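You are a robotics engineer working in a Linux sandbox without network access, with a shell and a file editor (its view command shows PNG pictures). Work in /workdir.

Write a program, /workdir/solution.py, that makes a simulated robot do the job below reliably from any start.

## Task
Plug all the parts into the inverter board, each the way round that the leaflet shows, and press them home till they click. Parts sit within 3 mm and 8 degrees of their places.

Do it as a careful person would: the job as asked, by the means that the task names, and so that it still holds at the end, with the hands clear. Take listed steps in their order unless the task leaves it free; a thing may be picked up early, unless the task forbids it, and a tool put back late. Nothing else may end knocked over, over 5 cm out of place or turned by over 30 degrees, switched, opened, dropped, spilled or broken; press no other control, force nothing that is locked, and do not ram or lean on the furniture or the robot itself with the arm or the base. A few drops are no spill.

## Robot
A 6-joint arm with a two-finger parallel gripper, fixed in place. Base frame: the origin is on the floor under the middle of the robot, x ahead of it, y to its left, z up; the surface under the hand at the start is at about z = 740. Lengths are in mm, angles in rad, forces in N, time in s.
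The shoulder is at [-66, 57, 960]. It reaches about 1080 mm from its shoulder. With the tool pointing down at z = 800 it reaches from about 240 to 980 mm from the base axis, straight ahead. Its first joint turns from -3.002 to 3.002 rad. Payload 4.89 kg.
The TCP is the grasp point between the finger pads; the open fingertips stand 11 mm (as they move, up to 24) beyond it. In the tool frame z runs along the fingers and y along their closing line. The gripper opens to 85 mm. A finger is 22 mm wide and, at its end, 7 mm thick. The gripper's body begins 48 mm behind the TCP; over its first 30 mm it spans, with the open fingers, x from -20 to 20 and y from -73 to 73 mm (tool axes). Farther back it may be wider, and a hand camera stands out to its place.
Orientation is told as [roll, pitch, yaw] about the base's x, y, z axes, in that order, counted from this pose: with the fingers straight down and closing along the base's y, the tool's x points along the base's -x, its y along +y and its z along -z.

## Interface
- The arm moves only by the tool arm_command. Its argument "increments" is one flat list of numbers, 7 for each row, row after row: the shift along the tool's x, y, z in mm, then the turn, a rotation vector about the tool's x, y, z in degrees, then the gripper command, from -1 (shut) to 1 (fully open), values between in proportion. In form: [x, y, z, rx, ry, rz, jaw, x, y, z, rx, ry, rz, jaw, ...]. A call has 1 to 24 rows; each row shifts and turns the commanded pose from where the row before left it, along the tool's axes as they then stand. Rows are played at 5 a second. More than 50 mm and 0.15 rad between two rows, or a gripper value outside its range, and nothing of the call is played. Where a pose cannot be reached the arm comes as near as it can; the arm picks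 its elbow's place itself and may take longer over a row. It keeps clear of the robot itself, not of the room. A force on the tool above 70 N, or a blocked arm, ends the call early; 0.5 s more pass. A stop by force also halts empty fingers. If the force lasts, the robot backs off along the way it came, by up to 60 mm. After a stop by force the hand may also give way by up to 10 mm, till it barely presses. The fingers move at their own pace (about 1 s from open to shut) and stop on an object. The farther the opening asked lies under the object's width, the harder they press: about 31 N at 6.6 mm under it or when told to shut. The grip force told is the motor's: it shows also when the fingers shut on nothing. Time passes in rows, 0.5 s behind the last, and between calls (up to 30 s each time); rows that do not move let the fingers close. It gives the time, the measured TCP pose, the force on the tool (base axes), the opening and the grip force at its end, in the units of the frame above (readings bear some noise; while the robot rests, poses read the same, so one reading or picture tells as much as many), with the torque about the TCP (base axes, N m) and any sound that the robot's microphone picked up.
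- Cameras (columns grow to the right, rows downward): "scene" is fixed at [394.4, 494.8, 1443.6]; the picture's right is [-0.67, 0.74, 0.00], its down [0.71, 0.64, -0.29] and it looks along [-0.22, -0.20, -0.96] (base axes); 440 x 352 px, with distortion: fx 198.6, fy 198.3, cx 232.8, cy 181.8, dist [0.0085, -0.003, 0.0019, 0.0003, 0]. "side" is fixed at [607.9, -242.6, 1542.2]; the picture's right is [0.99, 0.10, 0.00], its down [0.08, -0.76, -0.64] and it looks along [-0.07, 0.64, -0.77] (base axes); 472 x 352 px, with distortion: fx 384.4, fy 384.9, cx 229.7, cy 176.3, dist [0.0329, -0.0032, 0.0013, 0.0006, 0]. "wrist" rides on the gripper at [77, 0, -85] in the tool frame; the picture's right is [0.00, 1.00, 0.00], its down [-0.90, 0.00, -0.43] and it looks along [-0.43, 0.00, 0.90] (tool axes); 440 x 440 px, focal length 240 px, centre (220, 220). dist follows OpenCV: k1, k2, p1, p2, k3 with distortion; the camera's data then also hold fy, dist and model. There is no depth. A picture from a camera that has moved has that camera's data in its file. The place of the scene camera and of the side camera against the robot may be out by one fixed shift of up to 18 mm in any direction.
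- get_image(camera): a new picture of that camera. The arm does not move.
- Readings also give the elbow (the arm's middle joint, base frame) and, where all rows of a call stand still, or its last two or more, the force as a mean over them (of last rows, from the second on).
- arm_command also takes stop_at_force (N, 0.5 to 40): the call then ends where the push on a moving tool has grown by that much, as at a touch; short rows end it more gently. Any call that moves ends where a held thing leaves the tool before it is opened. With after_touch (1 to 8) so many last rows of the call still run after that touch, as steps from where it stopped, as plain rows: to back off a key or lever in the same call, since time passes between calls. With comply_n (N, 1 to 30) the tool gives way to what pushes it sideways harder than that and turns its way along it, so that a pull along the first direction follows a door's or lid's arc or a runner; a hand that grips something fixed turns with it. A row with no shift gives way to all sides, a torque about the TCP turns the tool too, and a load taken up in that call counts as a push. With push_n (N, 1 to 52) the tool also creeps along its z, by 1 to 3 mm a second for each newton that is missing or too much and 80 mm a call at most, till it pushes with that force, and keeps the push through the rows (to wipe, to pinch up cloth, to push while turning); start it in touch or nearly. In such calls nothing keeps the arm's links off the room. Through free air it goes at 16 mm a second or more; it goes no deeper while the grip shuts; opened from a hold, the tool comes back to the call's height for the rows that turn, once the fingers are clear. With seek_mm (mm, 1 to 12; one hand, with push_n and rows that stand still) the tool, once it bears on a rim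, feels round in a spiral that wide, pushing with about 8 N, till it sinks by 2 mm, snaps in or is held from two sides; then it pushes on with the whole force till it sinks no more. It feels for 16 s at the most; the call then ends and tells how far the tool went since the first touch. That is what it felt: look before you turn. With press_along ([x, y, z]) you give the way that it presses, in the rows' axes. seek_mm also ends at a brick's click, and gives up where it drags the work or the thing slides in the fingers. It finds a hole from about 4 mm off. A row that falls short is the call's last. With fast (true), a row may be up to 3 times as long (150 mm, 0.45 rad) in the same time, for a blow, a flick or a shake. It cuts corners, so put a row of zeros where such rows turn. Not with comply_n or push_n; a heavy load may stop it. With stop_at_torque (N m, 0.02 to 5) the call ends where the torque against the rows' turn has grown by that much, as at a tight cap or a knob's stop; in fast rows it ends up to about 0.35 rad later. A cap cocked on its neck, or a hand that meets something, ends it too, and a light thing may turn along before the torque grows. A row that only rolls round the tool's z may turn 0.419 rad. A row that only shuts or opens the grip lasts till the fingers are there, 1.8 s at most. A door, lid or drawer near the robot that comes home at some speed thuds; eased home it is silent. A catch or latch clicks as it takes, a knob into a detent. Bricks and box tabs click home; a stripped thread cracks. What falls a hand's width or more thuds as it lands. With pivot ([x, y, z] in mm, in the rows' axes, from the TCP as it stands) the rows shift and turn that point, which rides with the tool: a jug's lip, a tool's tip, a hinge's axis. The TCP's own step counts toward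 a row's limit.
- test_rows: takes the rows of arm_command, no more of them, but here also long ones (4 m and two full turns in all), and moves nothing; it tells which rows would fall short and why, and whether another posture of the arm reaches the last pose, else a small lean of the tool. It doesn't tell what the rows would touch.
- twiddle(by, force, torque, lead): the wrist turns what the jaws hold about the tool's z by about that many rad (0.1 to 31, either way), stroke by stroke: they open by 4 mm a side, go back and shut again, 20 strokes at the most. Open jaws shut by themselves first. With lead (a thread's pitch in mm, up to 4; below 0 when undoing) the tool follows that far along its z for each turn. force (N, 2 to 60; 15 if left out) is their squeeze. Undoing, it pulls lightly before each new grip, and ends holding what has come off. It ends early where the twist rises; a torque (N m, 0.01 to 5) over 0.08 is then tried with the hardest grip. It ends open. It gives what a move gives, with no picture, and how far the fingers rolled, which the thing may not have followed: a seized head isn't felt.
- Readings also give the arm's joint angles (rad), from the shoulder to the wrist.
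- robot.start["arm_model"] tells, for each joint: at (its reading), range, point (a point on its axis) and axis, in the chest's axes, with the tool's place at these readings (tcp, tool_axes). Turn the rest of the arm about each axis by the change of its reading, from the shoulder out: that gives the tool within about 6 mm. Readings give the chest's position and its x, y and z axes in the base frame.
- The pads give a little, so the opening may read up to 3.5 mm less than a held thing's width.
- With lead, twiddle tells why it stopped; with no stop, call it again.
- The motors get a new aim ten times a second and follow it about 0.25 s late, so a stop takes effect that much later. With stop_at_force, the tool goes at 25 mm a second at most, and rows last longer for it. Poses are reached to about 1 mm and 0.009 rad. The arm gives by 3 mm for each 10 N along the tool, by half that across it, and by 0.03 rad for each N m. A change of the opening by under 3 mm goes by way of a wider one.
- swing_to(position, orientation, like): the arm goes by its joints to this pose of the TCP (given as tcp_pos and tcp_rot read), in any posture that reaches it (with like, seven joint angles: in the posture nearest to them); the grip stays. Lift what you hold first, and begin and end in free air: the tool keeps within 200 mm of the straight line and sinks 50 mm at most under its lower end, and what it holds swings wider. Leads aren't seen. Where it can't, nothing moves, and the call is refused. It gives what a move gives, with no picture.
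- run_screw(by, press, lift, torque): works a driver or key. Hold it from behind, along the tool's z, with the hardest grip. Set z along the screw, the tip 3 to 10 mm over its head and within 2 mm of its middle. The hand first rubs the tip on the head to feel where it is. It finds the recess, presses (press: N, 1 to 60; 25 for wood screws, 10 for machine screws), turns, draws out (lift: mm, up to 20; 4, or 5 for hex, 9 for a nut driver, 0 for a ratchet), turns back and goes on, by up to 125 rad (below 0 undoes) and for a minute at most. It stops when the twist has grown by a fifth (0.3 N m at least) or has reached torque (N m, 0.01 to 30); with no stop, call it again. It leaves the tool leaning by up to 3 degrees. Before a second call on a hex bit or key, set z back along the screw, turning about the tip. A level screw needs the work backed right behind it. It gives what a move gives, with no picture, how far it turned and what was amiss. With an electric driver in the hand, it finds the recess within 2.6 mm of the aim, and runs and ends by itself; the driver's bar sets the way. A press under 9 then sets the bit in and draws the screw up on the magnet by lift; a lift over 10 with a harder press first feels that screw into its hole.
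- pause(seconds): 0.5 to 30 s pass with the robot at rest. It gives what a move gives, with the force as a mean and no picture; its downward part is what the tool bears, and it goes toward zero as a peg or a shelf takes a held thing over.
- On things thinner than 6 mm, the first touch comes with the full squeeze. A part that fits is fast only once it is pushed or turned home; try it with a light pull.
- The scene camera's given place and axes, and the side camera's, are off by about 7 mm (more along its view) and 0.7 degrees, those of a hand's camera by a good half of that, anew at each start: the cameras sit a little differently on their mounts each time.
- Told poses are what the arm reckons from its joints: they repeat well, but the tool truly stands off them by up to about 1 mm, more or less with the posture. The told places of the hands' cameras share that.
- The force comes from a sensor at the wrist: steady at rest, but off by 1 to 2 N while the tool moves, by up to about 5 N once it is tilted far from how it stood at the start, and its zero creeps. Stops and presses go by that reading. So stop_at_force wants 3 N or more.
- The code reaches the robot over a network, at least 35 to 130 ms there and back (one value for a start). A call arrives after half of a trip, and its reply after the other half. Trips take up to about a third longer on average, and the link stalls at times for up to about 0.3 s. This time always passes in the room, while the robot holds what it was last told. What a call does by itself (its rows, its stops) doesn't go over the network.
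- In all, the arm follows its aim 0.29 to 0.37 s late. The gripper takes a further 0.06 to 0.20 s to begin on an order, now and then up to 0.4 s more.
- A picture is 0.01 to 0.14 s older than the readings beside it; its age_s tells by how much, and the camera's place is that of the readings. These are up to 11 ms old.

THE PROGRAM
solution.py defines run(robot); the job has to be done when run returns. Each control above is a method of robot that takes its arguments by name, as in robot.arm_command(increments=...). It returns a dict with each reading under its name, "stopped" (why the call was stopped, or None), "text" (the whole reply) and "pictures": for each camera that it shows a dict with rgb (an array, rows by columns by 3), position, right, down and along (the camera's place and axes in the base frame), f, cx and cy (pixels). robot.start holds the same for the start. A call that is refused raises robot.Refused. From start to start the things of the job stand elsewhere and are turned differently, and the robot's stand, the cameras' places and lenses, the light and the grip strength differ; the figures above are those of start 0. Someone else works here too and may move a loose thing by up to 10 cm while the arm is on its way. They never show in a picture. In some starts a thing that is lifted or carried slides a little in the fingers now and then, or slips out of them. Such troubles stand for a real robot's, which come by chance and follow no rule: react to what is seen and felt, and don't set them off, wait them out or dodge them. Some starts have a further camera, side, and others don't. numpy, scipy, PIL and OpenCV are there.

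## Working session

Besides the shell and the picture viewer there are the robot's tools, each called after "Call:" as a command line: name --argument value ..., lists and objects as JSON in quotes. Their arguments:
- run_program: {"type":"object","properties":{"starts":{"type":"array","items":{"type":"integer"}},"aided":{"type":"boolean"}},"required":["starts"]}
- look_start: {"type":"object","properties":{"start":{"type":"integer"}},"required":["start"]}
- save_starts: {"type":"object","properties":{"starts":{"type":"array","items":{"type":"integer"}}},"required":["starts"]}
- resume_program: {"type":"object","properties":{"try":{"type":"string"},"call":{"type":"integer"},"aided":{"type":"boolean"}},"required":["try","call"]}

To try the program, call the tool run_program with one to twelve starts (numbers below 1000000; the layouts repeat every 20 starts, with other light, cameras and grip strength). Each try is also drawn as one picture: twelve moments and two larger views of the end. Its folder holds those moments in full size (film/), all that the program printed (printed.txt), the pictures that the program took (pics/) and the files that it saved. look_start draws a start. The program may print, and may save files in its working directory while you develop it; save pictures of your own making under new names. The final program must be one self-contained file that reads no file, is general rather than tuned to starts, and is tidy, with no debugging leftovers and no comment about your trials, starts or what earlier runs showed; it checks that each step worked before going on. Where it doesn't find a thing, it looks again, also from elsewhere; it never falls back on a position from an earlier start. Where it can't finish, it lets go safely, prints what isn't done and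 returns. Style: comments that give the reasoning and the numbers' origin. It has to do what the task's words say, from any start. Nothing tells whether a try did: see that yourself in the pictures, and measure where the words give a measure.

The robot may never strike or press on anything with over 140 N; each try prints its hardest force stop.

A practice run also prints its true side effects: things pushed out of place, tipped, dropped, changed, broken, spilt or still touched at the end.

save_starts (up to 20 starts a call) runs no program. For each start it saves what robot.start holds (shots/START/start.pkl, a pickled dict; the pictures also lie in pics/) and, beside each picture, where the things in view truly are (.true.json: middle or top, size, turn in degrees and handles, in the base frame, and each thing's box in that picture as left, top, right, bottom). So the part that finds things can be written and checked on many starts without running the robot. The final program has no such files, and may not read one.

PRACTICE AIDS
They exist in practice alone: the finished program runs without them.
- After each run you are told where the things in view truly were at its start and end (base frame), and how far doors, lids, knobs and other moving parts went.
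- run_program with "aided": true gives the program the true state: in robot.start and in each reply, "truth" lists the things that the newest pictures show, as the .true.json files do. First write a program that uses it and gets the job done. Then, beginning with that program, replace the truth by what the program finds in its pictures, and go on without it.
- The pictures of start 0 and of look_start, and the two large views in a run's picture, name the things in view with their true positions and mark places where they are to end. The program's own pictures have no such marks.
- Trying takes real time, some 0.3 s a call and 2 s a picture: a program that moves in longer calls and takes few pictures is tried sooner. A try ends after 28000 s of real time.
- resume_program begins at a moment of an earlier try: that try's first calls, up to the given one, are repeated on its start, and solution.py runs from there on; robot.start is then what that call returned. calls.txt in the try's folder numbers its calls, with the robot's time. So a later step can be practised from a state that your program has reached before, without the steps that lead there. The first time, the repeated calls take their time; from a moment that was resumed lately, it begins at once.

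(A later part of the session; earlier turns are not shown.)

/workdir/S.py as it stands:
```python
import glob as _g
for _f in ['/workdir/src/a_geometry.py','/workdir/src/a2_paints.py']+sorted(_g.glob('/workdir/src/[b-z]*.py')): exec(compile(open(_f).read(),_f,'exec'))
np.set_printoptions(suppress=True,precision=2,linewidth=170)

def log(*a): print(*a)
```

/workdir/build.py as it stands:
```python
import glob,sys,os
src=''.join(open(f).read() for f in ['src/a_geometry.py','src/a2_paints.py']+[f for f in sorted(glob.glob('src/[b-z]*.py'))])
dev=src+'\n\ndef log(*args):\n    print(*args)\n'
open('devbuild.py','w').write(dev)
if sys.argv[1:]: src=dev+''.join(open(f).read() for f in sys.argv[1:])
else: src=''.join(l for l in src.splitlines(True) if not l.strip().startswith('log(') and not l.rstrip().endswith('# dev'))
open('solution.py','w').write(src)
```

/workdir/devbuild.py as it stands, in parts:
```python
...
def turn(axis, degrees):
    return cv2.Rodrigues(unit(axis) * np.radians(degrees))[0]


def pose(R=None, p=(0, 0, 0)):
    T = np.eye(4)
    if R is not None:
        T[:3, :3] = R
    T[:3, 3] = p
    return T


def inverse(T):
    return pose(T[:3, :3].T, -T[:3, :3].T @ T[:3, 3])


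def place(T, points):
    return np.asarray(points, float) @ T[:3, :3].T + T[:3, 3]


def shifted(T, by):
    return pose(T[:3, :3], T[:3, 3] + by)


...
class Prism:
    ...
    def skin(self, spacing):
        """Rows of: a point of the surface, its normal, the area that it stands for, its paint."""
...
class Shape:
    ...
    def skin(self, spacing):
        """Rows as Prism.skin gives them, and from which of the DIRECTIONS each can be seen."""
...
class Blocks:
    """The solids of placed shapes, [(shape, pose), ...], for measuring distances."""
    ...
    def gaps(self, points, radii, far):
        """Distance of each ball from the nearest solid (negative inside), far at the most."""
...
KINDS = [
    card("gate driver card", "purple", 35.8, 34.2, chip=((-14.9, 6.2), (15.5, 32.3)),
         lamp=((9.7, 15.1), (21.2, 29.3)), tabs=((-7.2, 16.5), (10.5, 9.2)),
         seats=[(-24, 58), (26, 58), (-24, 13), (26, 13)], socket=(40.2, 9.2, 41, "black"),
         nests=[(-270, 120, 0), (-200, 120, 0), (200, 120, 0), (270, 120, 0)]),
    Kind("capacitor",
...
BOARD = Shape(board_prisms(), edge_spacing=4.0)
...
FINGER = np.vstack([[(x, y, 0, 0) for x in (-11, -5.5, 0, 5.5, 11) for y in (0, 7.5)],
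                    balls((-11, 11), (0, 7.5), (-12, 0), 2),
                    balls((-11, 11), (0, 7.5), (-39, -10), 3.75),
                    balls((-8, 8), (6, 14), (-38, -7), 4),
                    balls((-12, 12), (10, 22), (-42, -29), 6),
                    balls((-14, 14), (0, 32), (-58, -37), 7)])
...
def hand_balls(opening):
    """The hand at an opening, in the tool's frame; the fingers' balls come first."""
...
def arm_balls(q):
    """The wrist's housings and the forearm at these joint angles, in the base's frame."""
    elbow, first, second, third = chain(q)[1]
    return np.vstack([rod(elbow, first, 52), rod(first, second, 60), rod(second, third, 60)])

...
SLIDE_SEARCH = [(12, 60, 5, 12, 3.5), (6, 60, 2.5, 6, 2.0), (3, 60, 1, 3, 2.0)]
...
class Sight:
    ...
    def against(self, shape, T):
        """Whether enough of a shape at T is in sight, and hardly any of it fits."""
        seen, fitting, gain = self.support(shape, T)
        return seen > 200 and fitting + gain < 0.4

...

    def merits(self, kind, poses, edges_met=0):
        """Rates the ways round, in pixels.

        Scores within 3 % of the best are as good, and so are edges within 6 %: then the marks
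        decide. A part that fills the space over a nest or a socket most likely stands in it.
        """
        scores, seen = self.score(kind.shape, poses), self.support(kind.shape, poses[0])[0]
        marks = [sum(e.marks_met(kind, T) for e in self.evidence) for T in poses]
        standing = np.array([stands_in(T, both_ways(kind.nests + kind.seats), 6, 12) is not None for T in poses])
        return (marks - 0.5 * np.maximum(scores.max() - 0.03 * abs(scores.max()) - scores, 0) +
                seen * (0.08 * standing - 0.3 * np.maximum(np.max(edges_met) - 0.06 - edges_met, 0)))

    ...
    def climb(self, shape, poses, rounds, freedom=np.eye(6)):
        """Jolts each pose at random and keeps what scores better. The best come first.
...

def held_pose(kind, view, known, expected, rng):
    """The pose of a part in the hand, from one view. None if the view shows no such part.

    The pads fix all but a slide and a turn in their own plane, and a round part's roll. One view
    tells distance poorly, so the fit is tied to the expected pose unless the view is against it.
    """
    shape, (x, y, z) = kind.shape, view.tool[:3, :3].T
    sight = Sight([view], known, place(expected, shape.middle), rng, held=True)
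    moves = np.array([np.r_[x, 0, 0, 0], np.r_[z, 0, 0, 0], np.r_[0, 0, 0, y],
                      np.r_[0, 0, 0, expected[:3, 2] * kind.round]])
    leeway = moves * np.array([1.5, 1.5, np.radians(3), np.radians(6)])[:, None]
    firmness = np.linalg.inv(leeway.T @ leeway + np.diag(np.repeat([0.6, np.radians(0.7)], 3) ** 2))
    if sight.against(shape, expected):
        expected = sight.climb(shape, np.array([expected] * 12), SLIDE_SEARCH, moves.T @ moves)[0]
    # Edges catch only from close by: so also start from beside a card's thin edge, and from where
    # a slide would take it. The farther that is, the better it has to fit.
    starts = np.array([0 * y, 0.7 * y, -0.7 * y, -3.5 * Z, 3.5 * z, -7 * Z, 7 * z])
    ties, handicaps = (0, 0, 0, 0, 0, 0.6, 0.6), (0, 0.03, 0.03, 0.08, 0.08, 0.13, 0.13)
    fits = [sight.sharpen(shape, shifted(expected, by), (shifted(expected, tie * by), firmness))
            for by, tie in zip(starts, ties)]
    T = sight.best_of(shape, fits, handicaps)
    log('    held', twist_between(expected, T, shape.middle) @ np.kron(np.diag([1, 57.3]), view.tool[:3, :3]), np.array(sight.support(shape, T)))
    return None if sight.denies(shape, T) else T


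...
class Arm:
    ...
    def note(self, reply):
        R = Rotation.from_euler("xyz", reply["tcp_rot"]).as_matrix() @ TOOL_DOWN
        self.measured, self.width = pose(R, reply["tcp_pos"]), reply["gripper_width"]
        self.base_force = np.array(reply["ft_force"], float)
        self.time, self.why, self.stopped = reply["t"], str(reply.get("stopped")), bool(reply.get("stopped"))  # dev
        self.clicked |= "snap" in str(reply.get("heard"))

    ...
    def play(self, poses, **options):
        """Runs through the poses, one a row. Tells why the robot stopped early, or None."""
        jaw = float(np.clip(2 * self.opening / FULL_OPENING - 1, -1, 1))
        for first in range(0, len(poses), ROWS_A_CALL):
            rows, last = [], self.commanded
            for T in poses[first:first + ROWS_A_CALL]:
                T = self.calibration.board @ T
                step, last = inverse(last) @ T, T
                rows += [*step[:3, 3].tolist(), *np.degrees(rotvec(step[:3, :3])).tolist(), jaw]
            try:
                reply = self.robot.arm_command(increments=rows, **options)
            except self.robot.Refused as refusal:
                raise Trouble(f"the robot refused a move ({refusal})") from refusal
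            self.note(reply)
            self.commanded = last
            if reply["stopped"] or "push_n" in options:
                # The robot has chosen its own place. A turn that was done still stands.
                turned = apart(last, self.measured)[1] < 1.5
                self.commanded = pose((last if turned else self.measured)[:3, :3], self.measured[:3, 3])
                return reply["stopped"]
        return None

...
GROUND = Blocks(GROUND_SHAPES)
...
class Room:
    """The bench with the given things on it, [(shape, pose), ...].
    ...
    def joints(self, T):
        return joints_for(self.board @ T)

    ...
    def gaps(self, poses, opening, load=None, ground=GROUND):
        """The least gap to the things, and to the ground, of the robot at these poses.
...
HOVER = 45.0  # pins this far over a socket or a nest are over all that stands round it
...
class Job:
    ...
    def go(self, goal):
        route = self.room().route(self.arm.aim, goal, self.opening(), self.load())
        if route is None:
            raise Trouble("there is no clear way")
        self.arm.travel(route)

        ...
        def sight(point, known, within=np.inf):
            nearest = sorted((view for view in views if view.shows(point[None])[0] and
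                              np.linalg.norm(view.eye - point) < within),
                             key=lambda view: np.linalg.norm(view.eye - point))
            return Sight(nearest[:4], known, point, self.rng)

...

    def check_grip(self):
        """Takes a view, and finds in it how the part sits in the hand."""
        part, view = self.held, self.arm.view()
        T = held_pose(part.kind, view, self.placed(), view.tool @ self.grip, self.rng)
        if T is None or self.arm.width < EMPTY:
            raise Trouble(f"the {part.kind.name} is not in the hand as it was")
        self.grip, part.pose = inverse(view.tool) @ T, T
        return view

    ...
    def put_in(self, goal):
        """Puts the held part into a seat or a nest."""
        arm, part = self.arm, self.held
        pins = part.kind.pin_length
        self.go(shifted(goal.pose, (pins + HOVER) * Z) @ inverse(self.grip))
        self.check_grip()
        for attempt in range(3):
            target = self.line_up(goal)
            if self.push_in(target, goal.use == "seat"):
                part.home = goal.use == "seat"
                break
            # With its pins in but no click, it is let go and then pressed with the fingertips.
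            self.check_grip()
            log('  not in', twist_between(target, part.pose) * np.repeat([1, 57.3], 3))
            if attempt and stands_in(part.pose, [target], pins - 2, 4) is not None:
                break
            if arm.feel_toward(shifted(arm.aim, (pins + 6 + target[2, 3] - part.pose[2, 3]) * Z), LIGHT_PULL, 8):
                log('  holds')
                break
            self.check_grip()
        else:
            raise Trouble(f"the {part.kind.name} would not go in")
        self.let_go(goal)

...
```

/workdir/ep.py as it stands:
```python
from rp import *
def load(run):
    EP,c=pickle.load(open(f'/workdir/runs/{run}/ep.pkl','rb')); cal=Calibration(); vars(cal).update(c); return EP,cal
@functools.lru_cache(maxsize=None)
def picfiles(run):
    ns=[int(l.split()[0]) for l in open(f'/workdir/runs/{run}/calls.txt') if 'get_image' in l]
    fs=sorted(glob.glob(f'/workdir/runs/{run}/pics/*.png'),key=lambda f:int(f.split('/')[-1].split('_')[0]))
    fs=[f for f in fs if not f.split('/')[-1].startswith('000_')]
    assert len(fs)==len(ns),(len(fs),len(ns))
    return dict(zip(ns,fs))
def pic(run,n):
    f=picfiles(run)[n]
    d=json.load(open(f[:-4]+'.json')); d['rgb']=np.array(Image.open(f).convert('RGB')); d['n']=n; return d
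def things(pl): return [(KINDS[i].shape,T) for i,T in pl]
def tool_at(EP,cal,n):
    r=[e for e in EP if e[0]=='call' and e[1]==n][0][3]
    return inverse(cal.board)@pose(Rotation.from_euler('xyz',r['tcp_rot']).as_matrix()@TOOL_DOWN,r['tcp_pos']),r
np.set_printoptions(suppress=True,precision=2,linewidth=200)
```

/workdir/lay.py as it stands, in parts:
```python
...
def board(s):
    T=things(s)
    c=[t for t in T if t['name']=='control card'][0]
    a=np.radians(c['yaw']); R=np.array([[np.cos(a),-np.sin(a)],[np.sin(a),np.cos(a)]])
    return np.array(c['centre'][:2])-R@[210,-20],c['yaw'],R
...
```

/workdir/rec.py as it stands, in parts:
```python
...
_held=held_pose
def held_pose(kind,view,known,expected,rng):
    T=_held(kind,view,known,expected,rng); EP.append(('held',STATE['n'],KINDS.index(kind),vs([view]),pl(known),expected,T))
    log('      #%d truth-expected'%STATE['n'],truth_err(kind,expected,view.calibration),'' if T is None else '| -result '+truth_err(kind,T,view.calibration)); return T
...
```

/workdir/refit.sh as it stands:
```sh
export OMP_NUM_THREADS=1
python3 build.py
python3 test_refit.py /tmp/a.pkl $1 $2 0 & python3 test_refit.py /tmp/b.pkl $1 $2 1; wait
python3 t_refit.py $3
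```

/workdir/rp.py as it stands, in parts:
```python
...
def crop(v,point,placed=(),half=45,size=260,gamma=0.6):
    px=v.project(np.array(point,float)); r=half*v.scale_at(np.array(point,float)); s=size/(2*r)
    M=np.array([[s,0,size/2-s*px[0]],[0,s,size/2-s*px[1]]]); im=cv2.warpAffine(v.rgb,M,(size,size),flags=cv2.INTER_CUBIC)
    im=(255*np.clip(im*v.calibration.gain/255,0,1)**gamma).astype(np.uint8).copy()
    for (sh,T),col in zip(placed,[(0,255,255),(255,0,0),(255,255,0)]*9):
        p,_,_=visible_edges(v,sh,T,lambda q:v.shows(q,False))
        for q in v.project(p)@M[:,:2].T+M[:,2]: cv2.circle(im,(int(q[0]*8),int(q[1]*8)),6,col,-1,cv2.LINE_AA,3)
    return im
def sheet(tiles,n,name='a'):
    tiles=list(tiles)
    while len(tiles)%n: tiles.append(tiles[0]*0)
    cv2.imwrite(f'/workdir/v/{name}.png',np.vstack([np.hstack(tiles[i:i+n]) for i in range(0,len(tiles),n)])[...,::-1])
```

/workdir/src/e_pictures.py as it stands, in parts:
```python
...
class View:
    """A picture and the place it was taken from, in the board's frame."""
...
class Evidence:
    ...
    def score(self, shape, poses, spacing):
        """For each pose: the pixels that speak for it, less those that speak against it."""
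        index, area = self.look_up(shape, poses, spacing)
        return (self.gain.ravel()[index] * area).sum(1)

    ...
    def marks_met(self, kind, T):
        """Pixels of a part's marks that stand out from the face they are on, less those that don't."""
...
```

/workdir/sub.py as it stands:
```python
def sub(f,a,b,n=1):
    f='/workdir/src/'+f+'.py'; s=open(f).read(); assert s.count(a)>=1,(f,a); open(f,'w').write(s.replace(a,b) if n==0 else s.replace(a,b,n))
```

View /workdir/v/a.png

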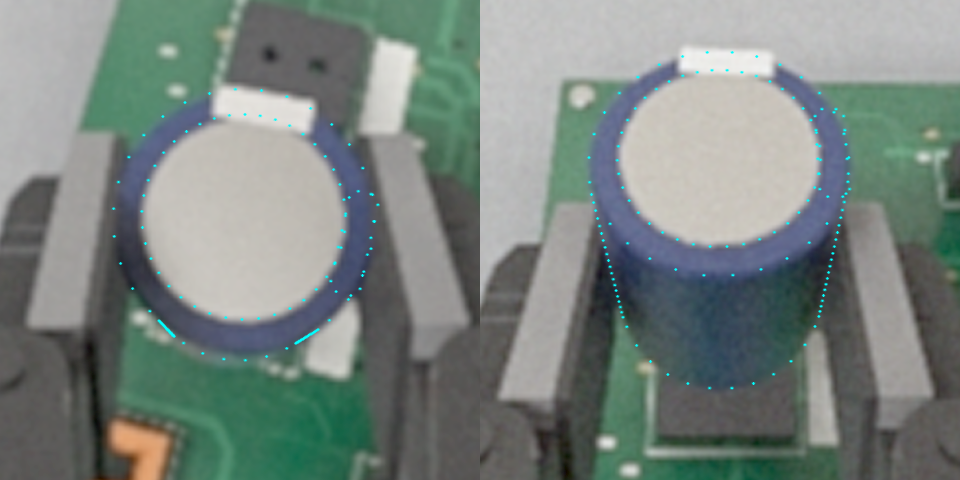

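```bash
cd /workdir && export OMP_NUM_THREADS=1 && python3 - <<'E'
from sub import sub
sub('g_parts','''    def merits(self, kind, poses, edges_met=0):''','''    def marks_met(self, kind, poses):
        return np.array([sum(e.marks_met(kind, T) for e in self.evidence) for T in poses])

    def merits(self, kind, poses, edges_met=0):''')
sub('g_parts','''        marks = [sum(e.marks_met(kind, T) for e in self.evidence) for T in poses]
''','')
sub('g_parts','''        return (marks - 0.5 *''','''        return (self.marks_met(kind, poses) - 0.5 *''')
sub('g_parts','''def held_pose(kind, view, known, expected, rng):''','''def held_pose(kind, view, known, expected, rng, any_roll):''')
sub('g_parts','''    if sight.against(shape, expected):
        expected = sight.climb(shape, np.array([expected] * 12), SLIDE_SEARCH, moves.T @ moves)[0]
''','''    if sight.against(shape, expected):
        expected = sight.climb(shape, np.array([expected] * 12), SLIDE_SEARCH, moves.T @ moves)[0]
    if any_roll:
        rolls = np.array([expected @ pose(turn(Z, degrees)) for degrees in range(0, 360, 10)])
        merits = sight.score(shape, rolls) + sight.marks_met(kind, rolls)
        # Shade and glare make up to some 60 pixels of difference; the stripe's tab, 200 or more.
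        expected = rolls[merits.argmax()] if merits.max() > merits[0] + 60 else expected
''')
sub('k_job','''    def check_grip(self):''','''    def check_grip(self, any_roll=False):''')
sub('k_job','''view.tool @ self.grip, self.rng)''','''view.tool @ self.grip, self.rng, any_roll)''')
sub('k_job','''        self.go(shifted(goal.pose, (pins + HOVER) * Z) @ inverse(self.grip))
        self.check_grip()
        for attempt in range(3):''','''        hover = shifted(goal.pose, (pins + HOVER) * Z)
        self.go(hover @ inverse(self.grip))
        # A round part that lay on its stripe shows only now how it is turned.
        if part.kind.round and part.pose[2, 0] < 0.3 and part.pose[2, 2] < 0.7:
            self.check_grip(any_roll=True)
            self.go(hover @ inverse(self.grip))
        self.check_grip()
        for attempt in range(3):''')
s=open('rec.py').read()
s=s.replace("def held_pose(kind,view,known,expected,rng):\n    T=_held(kind,view,known,expected,rng);","def held_pose(kind,view,known,expected,rng,any_roll):\n    T=_held(kind,view,known,expected,rng,any_roll);")
open('rec.py','w').write(s)
E
python3 build.py; grep -n "held_pose" *.py | grep -v "^solution\|^devbuild" | cut -c1-140; grep -n -A46 "^fuse" runs/020_start25/log.txt | cut -c1-170 | head -90
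```

```text
e1.py:7:between_marks('g_parts','def held_pose','def board_shift','''def held_pose(kind, view, known, expected, rng):
rec.py:33:_held=held_pose
rec.py:34:def held_pose(kind,view,known,expected,rng,any_roll):
235:fuse 747
236-  fit 1 [-242 -40.1 1.57] [-0.04 -1.00 0.00] dbt,lead,str [1.16 155 2.55]
237-  fit 2 [-241 -41.4 4.1] [0.01 1.00 0.03] dbt,lead,str [0.25 344 2.45]
238-  fit 3 [-241 -41.3 4.1] [0.01 1.00 0.03] dbt,lead,str [0.22 563 2.47]
239-      #382 truth-inspected [1.02 -0.68 -0.18] tilt 87/88
240-  plan seat [-45.0 -68.0 44.0] 10.1 28.8 [6.0 6.0] lean [43.0 45.0]
241-  last look [0.17 -0.09 -0.54 -0.00 0.11 0.05] [0.78 0.94 0.71]
242-  at part True [-0.34 0.25 8.9]
243-  at part True [0.57 0.75 7.5]
244:fuse: the fingers met something on the way down; looking again.
245:fuse 770
246-  fit 1 [-274 -57.7 3.1] [-0.01 -1.00 0.03] dbt,lead,str [1.23 133 2.48]
247-  fit 2 [-275 -57.3 4.0] [0.00 1.00 0.03] dbt,lead,str [0.24 356 2.41]
248-  fit 3 [-275 -57.3 4.0] [-0.00 -1.00 0.03] dbt,lead,str [0.22 594 1.96]
249-      #396 truth-inspected [0.65 -0.50 -0.07] tilt 87/88
250-  plan seat [0.00 -68.0 44.0] 10.1 28.8 [6.0 6.0] lean [28.0 60.0]
251-  last look [-0.44 -0.01 -0.14 -1.41 0.12 -0.23] [0.79 0.90 0.72]
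252-  at part False [-0.03 -0.06 -0.35]
253-  width 28.9 28.8 [-0.70 0.30 1.60]
254-    held [-0.68 -0.06 0.43 -0.38 0.23 0.06] [1887 0.86 0.68]
255-      #407 truth-expected [0.73 -1.07 -0.51] tilt 0/0 | -result [0.79 -1.10 0.29] tilt 0/0
256-    held [-0.19 -0.03 -0.03 -0.21 0.12 0.01] [1881 0.82 0.65]
257-      #409 truth-expected [0.64 -1.17 -0.19] tilt 0/1 | -result [0.67 -1.05 -0.04] tilt 0/1
258-  lined up shift [-0.08 -0.19 0.19] off [-0.83 -0.79 -0.96 0.06 -0.05 -0.02] aim-tool [0.81 0.85 0.59]
259-  before touch [-0.18 0.97 15.4 0.17 -0.04 -0.12]
260-  touch True False [0.62 0.82 6.2 0.28 -0.10 -0.05] [-1.60 -0.69 0.10]
261-  pushed False 1.973385492877 [-2.00 1.01 16.1]
262-  pushed True 5.818985853018063 [-2.10 0.61 15.2]
263:fuse 819
264-  fit 1 [-241 -42.6 2.14] [0.02 -1.00 0.05] dbt,lead,str [1.46 183 2.45]
265-  fit 2 [-241 -41.3 3.9] [-0.01 -1.00 0.04] dbt,lead,str [0.28 401 2.53]
266-  fit 3 [-241 -41.3 4.0] [-0.01 -1.00 0.04] dbt,lead,str [0.22 428 2.45]
267-      #425 truth-inspected [0.93 -0.72 -0.03] tilt 87/88
268-  plan seat [-45.0 -68.0 44.0] 12.7 28.8 [6.0 4.0] lean [43.0 45.0]
269-  last look [0.06 -0.01 -0.70 -0.02 -0.09 -0.03] [0.87 0.95 0.72]
270-  at part True [0.12 0.23 6.1]
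271-  at part True [0.42 0.03 3.6]
272:fuse: the fingers met something on the way down; looking again.
273:fuse 853
274-  fit 1 [-241 -41.7 3.0] [-0.00 -1.00 0.04] dbt,lead,str [1.20 157 2.55]
275-  fit 2 [-241 -41.4 3.9] [0.01 1.00 0.05] dbt,lead,str [0.23 271 2.42]
276-  fit 3 [-241 -41.4 3.8] [0.01 1.00 0.05] dbt,lead,str [0.20 459 2.46]
277-      #440 truth-inspected [0.93 -0.58 0.10] tilt 87/87
278-  plan seat [-45.0 -68.0 44.0] 14.8 28.8 [6.0 4.0] lean [42.0 45.0]
279-  last look [-0.12 -0.04 -0.55 0.10 -0.16 0.33] [0.75 0.97 0.75]
280-  at part True [0.02 -0.13 5.9]
281-  at part True [-0.07 0.27 3.8]
282:fuse: the fingers met something on the way down; looking again.
283:fuse 874
284-  fit 1 [-241 -41.1 3.6] [0.00 1.00 0.05] dbt,lead,str [1.32 185 2.68]
285-  fit 2 [-241 -41.3 3.7] [-0.00 -1.00 0.06] dbt,lead,str [0.28 434 2.32]
286-  fit 3 [-241 -41.3 3.7] [0.00 1.00 0.05] dbt,lead,str [0.21 565 2.38]
287-      #455 truth-inspected [0.98 -0.68 0.24] tilt 87/87
288-  plan floor [-235 -72.4 4.3] 16.7 28.8 [6.0 6.0] lean [3.0 0.00]
289-  last look [-0.10 -0.16 -0.16 0.15 -0.26 -0.06] [0.85 0.83 0.58]
290-  at part False [-0.01 0.73 -0.45]
291-  width 28.9 28.8 [0.30 0.50 0.80]
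292-    held [0.23 -0.06 0.67 0.11 -1.02 -0.01] [2883 0.80 0.60]
293-      #465 truth-expected [2.06 -0.89 -0.41] tilt 92/90 | -result [1.83 -0.83 0.26] tilt 92/91
294-  laid [0.07 -0.07 0.19]
295:fuse 924
296-  fit 1 [-231 -73.4 1.40] [-0.00 1.00 0.03] dbt,lead,str [1.28 129 2.42]
297-  fit 2 [-230 -74.5 3.9] [0.01 1.00 0.04] dbt,lead,str [0.25 367 2.47]
298-  fit 3 [-231 -74.5 4.0] [-0.01 -1.00 0.04] dbt,lead,str [0.20 527 2.28]
299-      #477 truth-inspected [1.30 -1.49 -0.09] tilt 87/88
300-  plan seat [-45.0 -68.0 44.0] 9.2 28.8 [6.0 2.50] lean [43.0 45.0]
301-  last look [-0.04 0.04 -0.26 -0.87 -0.78 -0.16] [0.74 0.51 0.35]
302-  at part False [0.33 0.44 0.64]
303-  width 28.9 28.8 [-0.30 -0.60 1.30]
304-    held [-0.86 -0.21 -0.17 0.27 -2.25 -0.12] [1420 0.90 0.74]
305-      #488 truth-expected [1.12 -1.09 0.07] tilt 1/0 | -result [1.33 -0.36 0.56] tilt 1/2
306-    held [0.17 -0.09 -0.27 0.18 -0.05 -0.07] [1428 0.93 0.77]
307-      #490 truth-expected [1.15 -0.96 0.89] tilt 2/1 | -result [1.24 -0.88 0.58] tilt 2/1
308-  lined up shift [-0.11 0.28 0.08] off [-0.41 -1.26 -0.48 -0.12 0.38 0.21] aim-tool [0.26 0.86 0.68]
309-  before touch [0.35 0.22 14.8 -0.08 0.35 0.01]
310-  touch True False [0.47 -0.10 5.9 0.09 0.27 0.04] [-1.70 0.41 0.80]
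311-  pushed False 1.487322533623626 [-2.40 0.01 14.6]
312-  pushed True 5.532836600541636 [-0.51 -0.60 14.3]
313-green terminal block 974
314-  fit 1 [253 202 13.7] [0.00 0.01 1.00] dbt,lead,str [1.23 1.17 2.49]
315-  fit 2 [253 202 14.4] [-0.01 0.02 1.00] dbt,lead,str [0.19 208 2.45]
316-  fit 3 [252 202 14.8] [-0.00 0.02 1.00] dbt,lead,str [0.16 449 2.41]
317-      #505 truth-inspected [1.50 -0.96 0.24] tilt 0/1
318-  plan seat [55.0 -72.0 41.0] 4.1 16.7 [6.0 6.0] lean [1.00 0.00]
319-  last look [0.33 0.03 -0.08 -0.29 -0.03 -0.01] [0.86 0.94 0.78]
320-  at part False [0.33 -0.32 0.26]
321-  width 17.1 16.7 [0.10 0.30 0.50]
322-    held [-0.61 0.03 0.25 -0.08 -0.71 -0.14] [2620 0.87 0.47]
323-      #515 truth-expected [1.50 -1.51 -0.44] tilt 1/0 | -result [0.89 -1.53 -0.20] tilt 1/1
324-    held [0.10 -0.00 -0.20 0.16 -0.04 -0.23] [2630 0.92 0.26]
```

```bash
cd /workdir && export OMP_NUM_THREADS=1 && cat test_refit.py t_refit.py; time RUNS=013,014,015,020 bash refit.sh capacitor 0.25 20
```

```text
from ep import *
import os
import S,time
S.log=lambda *a:None
NM={'round capacitor':'capacitor','black relay':'relay','yellow fuse':'fuse'}
out=sys.argv[1]; names=sys.argv[2].split(','); share=float(sys.argv[3]); half=int(sys.argv[4]); R=[]
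pick=np.random.default_rng(5)
for run in [r for r in sorted(os.listdir('runs')) if r[:3] in os.environ.get('RUNS','013,014,015').split(',')][half::2]:
    EP,cal=load(run); truths={}; cache={}; nfalse=0
    for e in EP:
        if e[0]=='pic': truths[e[1]]=e[2]
        if e[0]!='fit' or not (KINDS[e[2]].name in names or names==['all']): continue
        kind=KINDS[e[2]]; vs,known,point=e[3]
        if not vs or pick.random()>share: continue
        ts=[t for m,o in vs[-1:] for t in truths[m] or [] if NM.get(t['name'],t['name'])==kind.name]
        def err(T):
            m=place(cal.board@T,kind.shape.middle)+(0,0,748-cal.board[2,3])
            return min([np.linalg.norm(t['centre']-m) for t in ts],default=999)
        real=err(e[5]['pose'])<35
        if not real:
            nfalse+=1
            if nfalse>10: continue
        for m,o in vs:
            if m not in cache: cache[m]=View(pic(run,m),o,cal)
        t0=time.time()
        f=Fit(kind,Sight([cache[m] for m,o in vs],things(known),point,np.random.default_rng(0)),e[4])
        new=dict(vars(f),time=time.time()-t0); R.append((run,e[1],kind.name,len(vs),bool(e[4]),err(e[5]['pose']),err(f.pose),e[5],new,real))
        for m in list(cache):
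            if m<e[1]-60: del cache[m]
pickle.dump(R,open(out,'wb'))
import pickle,sys,numpy as np
R=sum([pickle.load(open(f,'rb')) for f in ('/tmp/a.pkl','/tmp/b.pkl')],[])
print(len(R),'time %.2f'%np.mean([x[8]['time'] for x in R]))
for title,sel in (('survey',lambda x:not x[4]),('close 1',lambda x:x[4] and x[3]==1),('close 2+',lambda x:x[4] and x[3]>1)):
  for lab,ei,fi in (('old',5,7),('new',6,8)):
    r=[x for x in R if x[9] and sel(x)]; f=[x for x in R if not x[9] and sel(x)]
    print('%-8s'%title,lab,'n',len(r),'err>3: %d >6: %d >12: %d'%tuple(sum(x[ei]>k for x in r) for k in (3,6,12)),'edges<.45:',sum(x[fi]['edges_met']<.45 for x in r),'mean %.2f'%np.mean([x[fi]['edges_met'] for x in r]),'weak',sum(x[fi]['strength']<1 for x in r),'lead<80',sum(x[fi]['lead']<80 for x in r),'| false',len(f),'strong',sum(x[fi]['strength']>1 and x[ei]>12 for x in f))
if len(sys.argv)>1:
  for x in [x for x in R if x[4] and x[3]>1 and x[9] and (x[6]>3.5 or x[8]['edges_met']<.45 or x[8]['strength']<1)][:int(sys.argv[1])]:
    n=x[8]; print(*x[:4],'err %.1f>%.1f'%x[5:7],'str %.2f'%n['strength'],'fit %.2f gain %.2f edges %.2f lead %.0f'%tuple(n[k] for k in('fitting','gain','edges_met','lead')))
323 time 0.95
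survey   old n 97 err>3: 12 >6: 11 >12: 2 edges<.45: 4 mean 0.76 weak 0 lead<80 27 | false 22 strong 0
survey   new n 97 err>3: 6 >6: 2 >12: 0 edges<.45: 2 mean 0.78 weak 0 lead<80 27 | false 22 strong 0
close 1  old n 53 err>3: 8 >6: 1 >12: 0 edges<.45: 1 mean 0.81 weak 1 lead<80 9 | false 1 strong 0
close 1  new n 53 err>3: 6 >6: 2 >12: 0 edges<.45: 0 mean 0.84 weak 0 lead<80 10 | false 1 strong 0
close 2+ old n 148 err>3: 6 >6: 1 >12: 0 edges<.45: 2 mean 0.78 weak 0 lead<80 9 | false 2 strong 0
close 2+ new n 148 err>3: 1 >6: 0 >12: 0 edges<.45: 0 mean 0.80 weak 0 lead<80 11 | false 2 strong 1
015_start12 351 capacitor 3 err 4.3>3.8 str 2.69 fit 0.96 gain 0.78 edges 0.95 lead 0
real	2m42.688s
user	5m5.217s
sys	0m10.470s
```

```bash
cd /workdir && export OMP_NUM_THREADS=1 && python3 - <<'E'
from ep import *
run='020_start25'
EP,cal=load(run)
tiles=[]
for lo,hi in ((382,391),(425,434),(440,450)):
    e=[e for e in EP if e[0]=='fit' and e[1]==lo][0]
    known=things(e[3][1]); k=KINDS[e[2]]; P=e[5]['pose']
    room=Room(cal,known)
    for c in EP:
        if c[0]=='call' and lo<c[1]<hi and c[3].get('stopped'):
            T,r=tool_at(EP,cal,c[1])
            h=hand_balls(round(r['gripper_width']))
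            p=place(T,h[:,:3]); g=room.things.gaps(p,h[:,3],20); own=Blocks([(k.shape,P)]).gaps(p,h[:,3],20); gr=GROUND.gaps(p,h[:,3],20)
            print(c[1],T[:3,3],'z',T[:3,2],'y',T[:3,1],'w',r['gripper_width'],'F',np.array(r['ft_force'])@cal.board[:3,:3],'tq',np.array(r['torque'])@cal.board[:3,:3],'| things %.1f'%g.min(),h[g.argmin()],p[g.argmin()],'own %.1f ground %.1f'%(own.min(),gr.min()))
            print('    ',c[3]['text'][:200].replace('\n',' '))
    ps=[c[1] for c in EP if c[0]=='pic' and lo-1<=c[1]<hi][:2]
    for m in ps:
        v=View(pic(run,m),41,cal); tiles.append(crop(v,place(P,k.shape.middle),[(BOARD,pose()),(k.shape,P)],70,440))
sheet(tiles,3)
E
```

```text
387 [-222.5   -37.47   35.47] z [-0.67 -0.13 -0.73] y [-0.19  0.98  0.01] w 40.3 F [ 0.8 -0.7 -1. ] tq [ 0.06  0.15 -0.12] | things 11.4 [-9.   22.   12.69  2.  ] [-228.86  -16.19   20.22] own 6.0 ground 11.2
     t: 764.5 tcp_pos: [76.6, 532.6, 782.0] tcp_rot: [0.01, 0.754, 0.206] ft_force: [0.8, -0.7, -1.0] torque: [0.06, 0.15, -0.12] gripper_width: 40.3 grasp_force: 0.1 joint angles: [1.035, 0.597, 0.0, 1.84
388 [-221.59  -36.97   34.08] z [-0.66 -0.12 -0.74] y [-0.19  0.98  0.01] w 40.3 F [-0.41 -1.2   1.1 ] tq [ 0.12 -0.11 -0.16] | things 9.8 [-9.   22.   12.69  2.  ] [-227.79  -15.61   18.87] own 4.9 ground 9.6
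     t: 765.8 tcp_pos: [77.5, 533.1, 780.6] tcp_rot: [0.014, 0.742, 0.209] ft_force: [-0.4, -1.2, 1.1] torque: [0.12, -0.11, -0.16] gripper_width: 40.3 grasp_force: 0.0 joint angles: [1.035, 0.597, 0.0, 1.
431 [-222.1   -37.77   32.97] z [-0.66 -0.13 -0.74] y [-0.19  0.98  0.  ] w 41.4 F [ 0.59 -1.6  -0.2 ] tq [ 0.15  0.06 -0.18] | things 9.4 [-7.25 24.25  8.81  3.75] [-227.34  -14.06   21.63] own 6.1 ground 8.8
     t: 847.4 tcp_pos: [77.0, 532.3, 779.5] tcp_rot: [0.003, 0.74, 0.2] ft_force: [0.6, -1.6, -0.2] torque: [0.15, 0.06, -0.18] gripper_width: 41.4 grasp_force: 0.0 joint angles: [1.037, 0.599, 0.0, 1.848,
432 [-221.8   -37.97   30.47] z [-0.65 -0.13 -0.75] y [-0.19  0.98  0.  ] w 41.4 F [ 0.89 -1.9  -0.  ] tq [ 0.2   0.06 -0.22] | things 7.3 [-7.25 24.25  8.81  3.75] [-226.82  -14.24   19.07] own 5.7 ground 6.3
     t: 848.9 tcp_pos: [77.3, 532.1, 777.0] tcp_rot: [0.0, 0.723, 0.197] ft_force: [0.9, -1.9, 0.0] torque: [0.2, 0.06, -0.22] gripper_width: 41.4 grasp_force: 0.0 joint angles: [1.042, 0.597, 0.0, 1.855, 
445 [-222.6   -38.27   32.67] z [-0.66 -0.12 -0.74] y [-0.19  0.98  0.01] w 41.0 F [ 0.89 -1.5  -0.4 ] tq [ 0.14  0.1  -0.18] | things 9.7 [-7.25 24.25  8.81  3.75] [-227.85  -14.44   21.58] own 6.1 ground 8.2
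     t: 868.5 tcp_pos: [76.5, 531.8, 779.2] tcp_rot: [0.017, 0.735, 0.211] ft_force: [0.9, -1.5, -0.4] torque: [0.14, 0.1, -0.18] gripper_width: 41.0 grasp_force: 0.1 joint angles: [1.038, 0.593, 0.0, 1.85
446 [-222.7   -37.87   30.57] z [-0.65 -0.12 -0.75] y [-0.19  0.98  0.01] w 41.0 F [-0.51 -1.5   0.4 ] tq [ 0.14 -0.06 -0.17] | things 8.4 [-7.25 24.25  8.81  3.75] [-227.8   -13.99   19.52] own 5.7 ground 6.0
     t: 870.0 tcp_pos: [76.4, 532.2, 777.1] tcp_rot: [0.019, 0.724, 0.211] ft_force: [-0.5, -1.5, 0.4] torque: [0.14, -0.06, -0.17] gripper_width: 41.0 grasp_force: 0.0 joint angles: [1.04, 0.593, 0.0, 1.8
```

View /workdir/v/a.png

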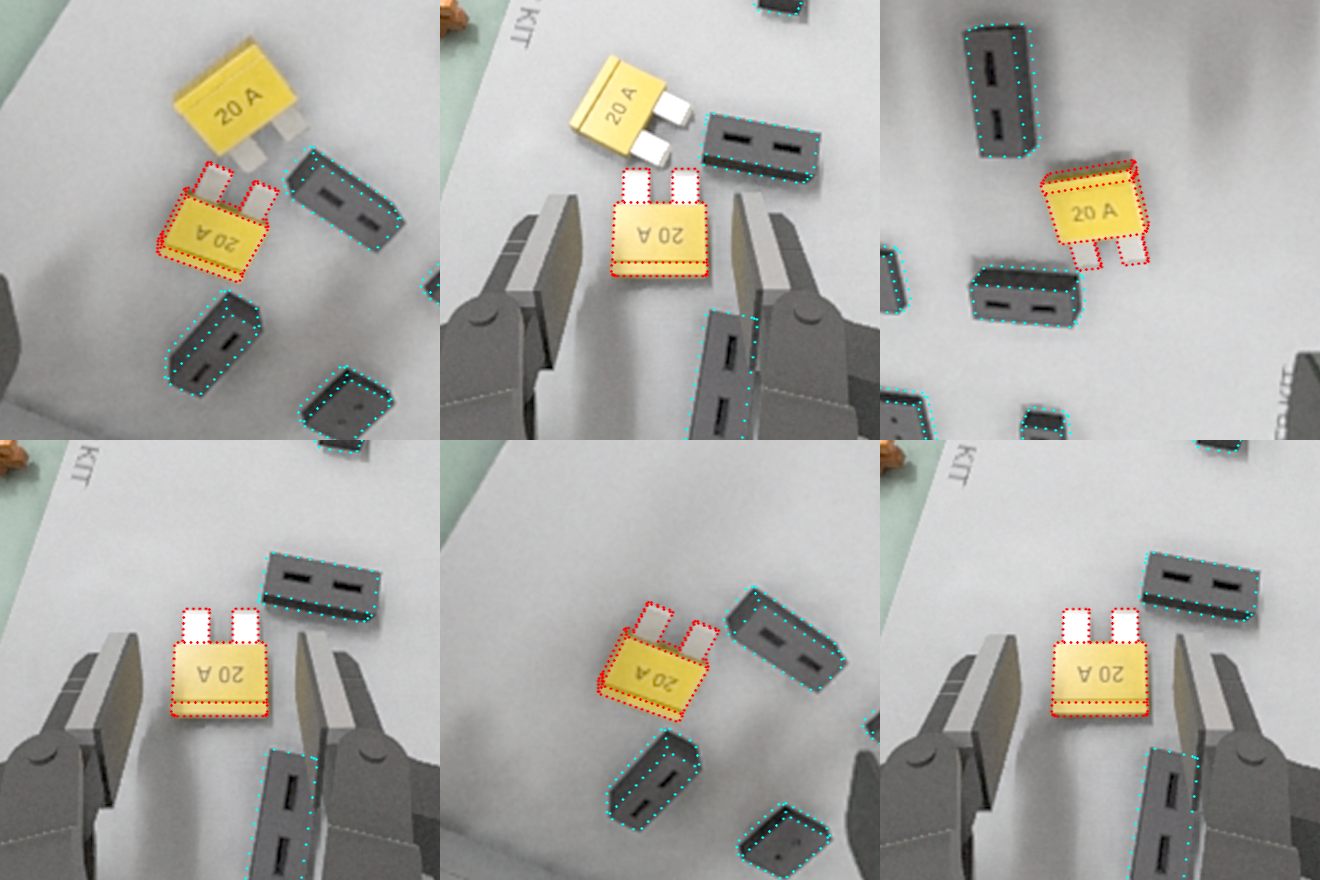

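```bash
cd /workdir && export OMP_NUM_THREADS=1 && python3 - <<'E'
from ep import *
run='020_start25'
EP,cal=load(run)
e=[e for e in EP if e[0]=='fit' and e[1]==425][0]
known=things(e[3][1]); room=Room(cal,known)
for c in EP:
    if c[0]=='call' and (428<=c[1]<=433 or c[1] in (482,483)):
        T,r=tool_at(EP,cal,c[1]); print(c[1],len(c[2]['increments'])//7,np.round(c[2]['increments'][:7],2),r['text'].replace('\n',' ')[:520])
        if c[1]==432:
            q=room.joints(T); print(q)
            h=hand_balls(41)[2*len(FINGER):]; p=place(T,h[:,:3]); g=room.things.gaps(p,h[:,3],80); i=g.argmin(); print('body',g[i],h[i],p[i])
            a=arm_balls(q); p=place(room.base,a[:,:3]); g=room.things.gaps(p,a[:,3],80); i=g.argmin(); print('arm',g[i],p[i])
E
cat src/c_kinematics.py
```

```text
428 9 [-0.96  0.45 -0.41 -0.5   1.92  7.61 -0.04] t: 844.4 tcp_pos: [76.3, 532.3, 792.1] tcp_rot: [0.004, 0.744, 0.201] ft_force: [0.9, -1.7, -0.4] mean force: [1.2, -1.49, -0.38] torque: [0.16, 0.11, -0.19] gripper_width: 41.4 grasp_force: 0.1 joint angles: [1.038, 0.576, 0.0, 1.845, 1.871, 1.04, 0.688] elbow: [171.1, 203.1, 1317.0] joints allow a turn about the tool's z of: [2.269, -3.665] chest position: [-0.1, -0.0, 959.9] chest axes: [[1.0, 0.0, 0.0], [0.0, 1.0, 0.0], [0.0, 0.0, 1.0]]
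430 3 [-0.08 -0.4  -0.1  -0.07 -0.08  0.03 -0.04] t: 845.8 tcp_pos: [76.3, 532.3, 792.2] tcp_rot: [0.004, 0.744, 0.201] ft_force: [0.9, -1.8, -0.1] mean force: [1.0, -1.69, -0.09] torque: [0.18, 0.07, -0.2] gripper_width: 41.4 grasp_force: 0.0 joint angles: [1.038, 0.574, 0.0, 1.845, 1.871, 1.04, 0.688] elbow: [171.1, 203.1, 1317.0] joints allow a turn about the tool's z of: [2.269, -3.665] chest position: [-0.1, -0.0, 959.9] chest axes: [[1.0, 0.0, 0.0], [0.0, 1.0, 0.0], [0.0, 0.0, 1.0]]
431 5 [-3.28 -0.01  3.47 -0.02 -0.01 -0.   -0.04] t: 847.4 tcp_pos: [77.0, 532.3, 779.5] tcp_rot: [0.003, 0.74, 0.2] ft_force: [0.6, -1.6, -0.2] torque: [0.15, 0.06, -0.18] gripper_width: 41.4 grasp_force: 0.0 joint angles: [1.037, 0.599, 0.0, 1.848, 1.901, 1.042, 0.688] elbow: [176.1, 209.8, 1310.9] joints allow a turn about the tool's z of: [2.269, -3.665] chest position: [-0.1, -0.0, 959.9] chest axes: [[1.0, 0.0, 0.0], [0.0, 1.0, 0.0], [0.0, 0.0, 1.0]] stopped in row 5: the force on the tool changed by as much as was asked; the commanded pose now lies on the r
432 5 [-1.01 -0.06  1.16 -0.    0.   -0.   -0.04] t: 848.9 tcp_pos: [77.3, 532.1, 777.0] tcp_rot: [0.0, 0.723, 0.197] ft_force: [0.9, -1.9, 0.0] torque: [0.2, 0.06, -0.22] gripper_width: 41.4 grasp_force: 0.0 joint angles: [1.042, 0.597, 0.0, 1.855, 1.922, 1.054, 0.702] elbow: [174.0, 209.9, 1312.0] joints allow a turn about the tool's z of: [2.269, -3.665] chest position: [-0.1, -0.0, 959.9] chest axes: [[1.0, 0.0, 0.0], [0.0, 1.0, 0.0], [0.0, 0.0, 1.0]] stopped in row 5: the force on the tool changed by as much as was asked; the commanded pose now lies on the ro
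[1.04 0.6  1.86 1.92 1.05 0.7 ]
body 12.249365612344178 [   0.    0. -108.   43.] [-151.68  -24.3   111.47]
arm 75.31921675863407 [-64.69  -7.34 211.97]
433 7 [ 14.03   0.13 -15.29  -0.     0.    -0.    -0.04] t: 851.1 tcp_pos: [75.2, 532.4, 881.5] tcp_rot: [0.002, 0.726, 0.199] ft_force: [1.0, -1.0, -1.1] mean force: [0.78, -1.52, -0.66] torque: [0.08, 0.17, -0.15] gripper_width: 41.4 grasp_force: 0.0 joint angles: [1.044, 0.422, 0.0, 1.791, 1.682, 1.051, 0.702] elbow: [141.1, 153.8, 1348.0] joints allow a turn about the tool's z of: [2.269, -3.665] chest position: [-0.1, -0.0, 959.9] chest axes: [[1.0, 0.0, 0.0], [0.0, 1.0, 0.0], [0.0, 0.0, 1.0]]
482 5 [ 3.32  0.09  3.62  0.02 -0.   -0.01 -0.04] t: 943.0 tcp_pos: [87.9, 485.1, 773.7] tcp_rot: [0.005, -0.726, 2.625] ft_force: [-0.4, -1.1, 1.0] torque: [0.07, -0.14, -0.12] gripper_width: 40.7 grasp_force: 0.1 joint angles: [0.869, 0.461, 0.0, 2.337, 2.63, 0.86, -1.822] elbow: [177.0, 148.9, 1340.9] joints allow a turn about the tool's z of: [4.887, -1.222] chest position: [-0.1, -0.0, 959.9] chest axes: [[1.0, 0.0, 0.0], [0.0, 1.0, 0.0], [0.0, 0.0, 1.0]]
483 1 [ 0.    0.    0.   -0.   -0.   -0.   -0.51] t: 945.1 tcp_pos: [87.9, 484.7, 774.0] tcp_rot: [-0.005, -0.728, 2.632] ft_force: [-0.3, -0.6, 1.3] mean force: [-0.41, -0.9, 1.48] torque: [0.01, -0.09, -0.08] gripper_width: 28.9 grasp_force: 37.9 joint angles: [0.867, 0.461, 0.0, 2.342, 2.639, 0.857, -1.826] elbow: [177.1, 148.0, 1340.9] joints allow a turn about the tool's z of: [4.887, -1.222] chest position: [-0.1, -0.0, 959.9] chest axes: [[1.0, 0.0, 0.0], [0.0, 1.0, 0.0], [0.0, 0.0, 1.0]]

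# ======================================================================================
# The arm's kinematics. Link lengths and joint ranges are those of the robot's arm model.
# ======================================================================================

SHOULDER = np.array([60.0, 0.0, 960.0])  # where the first two axes meet
UPPER_ARM, FOREARM, SIDE_OFFSET, WRIST_OFFSET, HAND = 425.0, 392.0, 134.0, 100.0, 242.0
NEAREST = 230.0  # the shoulder's housing sweeps 200 mm round the column; the hand keeps out of that
# The ranges, less a margin. They also keep the elbow and the fifth joint off their singular ends,
# and the arm off the robot's body, as far as test_rows tells.
JOINTS_LOW = np.array([-1.7, -0.7, 0.22, -1.1, 0.35, -3.0])
JOINTS_HIGH = np.array([2.6, 1.9, 2.7, 4.0, 2.53, 3.0])
# Turned to the left, the upper arm can lean back less: first joint, and the least of the second.
LEAN_BACK = (0.3, 0.55, 1.4, 2.6), (-0.7, -0.33, -0.17, 0.3)


def play_left(q):
    """How far the joint that is nearest to its limit can still turn."""
    return min((q - JOINTS_LOW).min(), (JOINTS_HIGH - q).min(), q[1] - np.interp(q[0], *LEAN_BACK))


def joints_for(T):
    """Joint angles for a tool pose, elbow up and wrist as at the start; None if out of reach."""
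    z = T[:3, 2]
    w = T[:3, 3] - HAND * z - SHOULDER
    far = math.hypot(w[0], w[1])
    if min(far, math.hypot(*(T[:2, 3] - SHOULDER[:2]))) < NEAREST:
        return None
    q1 = math.atan2(w[1], w[0]) - math.asin(SIDE_OFFSET / far)
    c, s = math.cos(q1), math.sin(q1)
    out, side = z[0] * c + z[1] * s, z[1] * c - z[0] * s
    slope = math.atan2(-out, -z[2])  # of the link between the fourth and the fifth joint
    x = w[0] * c + w[1] * s - WRIST_OFFSET * math.cos(slope)
    h = w[2] + WRIST_OFFSET * math.sin(slope)
    bend = (x * x + h * h - UPPER_ARM ** 2 - FOREARM ** 2) / (2 * UPPER_ARM * FOREARM)
    if abs(bend) >= 1:
        return None
    q3 = math.acos(bend)
    q2 = math.atan2(x, h) - math.atan2(FOREARM * math.sin(q3), UPPER_ARM + FOREARM * bend)
    link = np.array([c * math.cos(slope), s * math.cos(slope), -math.sin(slope)])
    q = np.array([q1, q2, q3, q2 + q3 - slope, math.acos(max(-1.0, min(1.0, side))),
                  math.atan2(T[:3, 1] @ link, -T[:3, 0] @ link)])
    return q if play_left(q) > 0 else None


def chain(q):
    """The tool's pose at these joint angles, and the middles of the elbow and the three wrists."""
    out, side = level(math.degrees(q[0])), level(math.degrees(q[0]) + 90)
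    elbow = SHOULDER + UPPER_ARM * (math.sin(q[1]) * out + math.cos(q[1]) * Z)
    forearm_end = elbow + FOREARM * (math.sin(q[1] + q[2]) * out + math.cos(q[1] + q[2]) * Z)
    slope = q[1] + q[2] - q[3]
    link = math.cos(slope) * out - math.sin(slope) * Z
    ahead = -math.sin(slope) * out - math.cos(slope) * Z
    z = math.cos(q[4]) * side + math.sin(q[4]) * ahead
    across = math.cos(q[4]) * ahead - math.sin(q[4]) * side
    x = -math.cos(q[5]) * link - math.sin(q[5]) * across
    y = math.sin(q[5]) * link - math.cos(q[5]) * across
    second = forearm_end + SIDE_OFFSET * side
    third = second + WRIST_OFFSET * link
    return pose(np.array([x, y, z]).T, third + HAND * z), np.array([elbow, forearm_end, second, third])
```

```bash
cd /workdir && export OMP_NUM_THREADS=1 && python3 - <<'E'
from ep import *
run='020_start25'
EP,cal=load(run)
e=[e for e in EP if e[0]=='fit' and e[1]==425][0]
known=things(e[3][1])
for n in (387,388,431,432,445,446):
    T,r=tool_at(EP,cal,n); out=[]
    for sh,P in known:
        p=place(inverse(T)@P,sh.skin(2.0)[0][:,:3]); p=p[(p[:,2]<-40)&(p[:,2]>-260)]
        if len(p):
            rr=np.hypot(p[:,0],p[:,1]); i=rr.argmin()
            if rr[i]<75: out.append((P[:3,3],p[i],rr[i].round(1)))
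    print(n,out)
E
ls runs/020_start25/film | head -20; grep -n "^38[5-9] \|^43[0-3] " runs/020_start25/calls.txt | cut -c1-150; cat runs/020_start25/printed.txt | tail -5 | cut -c1-300
```

```text
387 [(array([-94.,  11.,  38.]), array([ -60.08,   17.5 , -114.68]), np.float64(62.6)), (array([-94., -36.,  38.]), array([ -53.54,  -16.55, -108.89]), np.float64(56.0))]
388 [(array([-94.,  11.,  38.]), array([ -59.81,   17.28, -114.29]), np.float64(62.3)), (array([-94., -36.,  38.]), array([ -53.13,  -16.76, -108.64]), np.float64(55.7))]
431 [(array([-94.,  11.,  38.]), array([ -59.67,   17.8 , -115.5 ]), np.float64(62.3)), (array([-94., -36.,  38.]), array([ -53.2 ,  -16.25, -109.7 ]), np.float64(55.6))]
432 [(array([-94.,  11.,  38.]), array([ -59.74,   18.08, -116.19]), np.float64(62.4)), (array([-94., -36.,  38.]), array([ -53.25,  -15.98, -110.47]), np.float64(55.6))]
445 [(array([-94.,  11.,  38.]), array([ -60.63,   18.47, -115.7 ]), np.float64(63.4)), (array([-94., -36.,  38.]), array([ -53.85,  -15.57, -110.15]), np.float64(56.1))]
446 [(array([-94.,  11.,  38.]), array([ -60.52,   18.3 , -116.58]), np.float64(63.2)), (array([-94., -36.,  38.]), array([ -53.67,  -15.74, -111.18]), np.float64(55.9))]
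00_0s.png
01_39s.png
02_108s.png
03_140s.png
04_199s.png
05_275s.png
06_393s.png
07_541s.png
08_741s.png
09_867s.png
10_1016s.png
11_1166s.png
385:385 761.6 s get_image
386:386 763.0 s arm_command
387:387 764.5 s arm_command
388:388 765.8 s arm_command
389:389 768.0 s arm_command
430:430 845.8 s arm_command
431:431 847.4 s arm_command
432:432 848.9 s arm_command
433:433 851.1 s arm_command
5 troubles; All parts are plugged in.
```

View /workdir/runs/020_start25/film/09_867s.png

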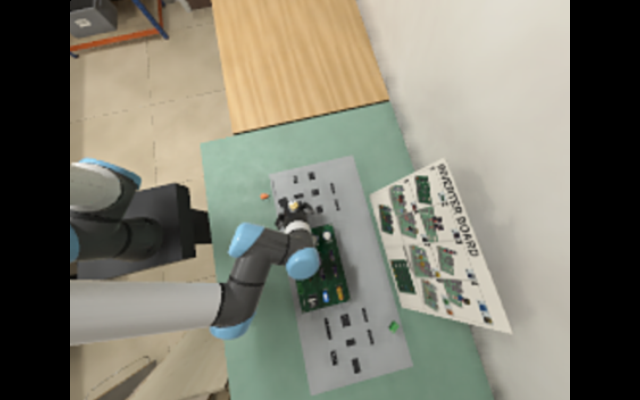

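```bash
cd /workdir && ls start0/pics runs/020_start25 | head -30; ls shots | head -30
```

```text
runs/020_start25:
calls.txt
ep.pkl
film
film.png
log.txt
pics
printed.txt
solution.py

start0/pics:
000_scene.json
000_scene.png
000_side.json
000_side.png
000_wrist.json
000_wrist.png
0
1
10
11
12
13
14
15
16
17
18
19
2
3
4
5
6
7
8
9
```

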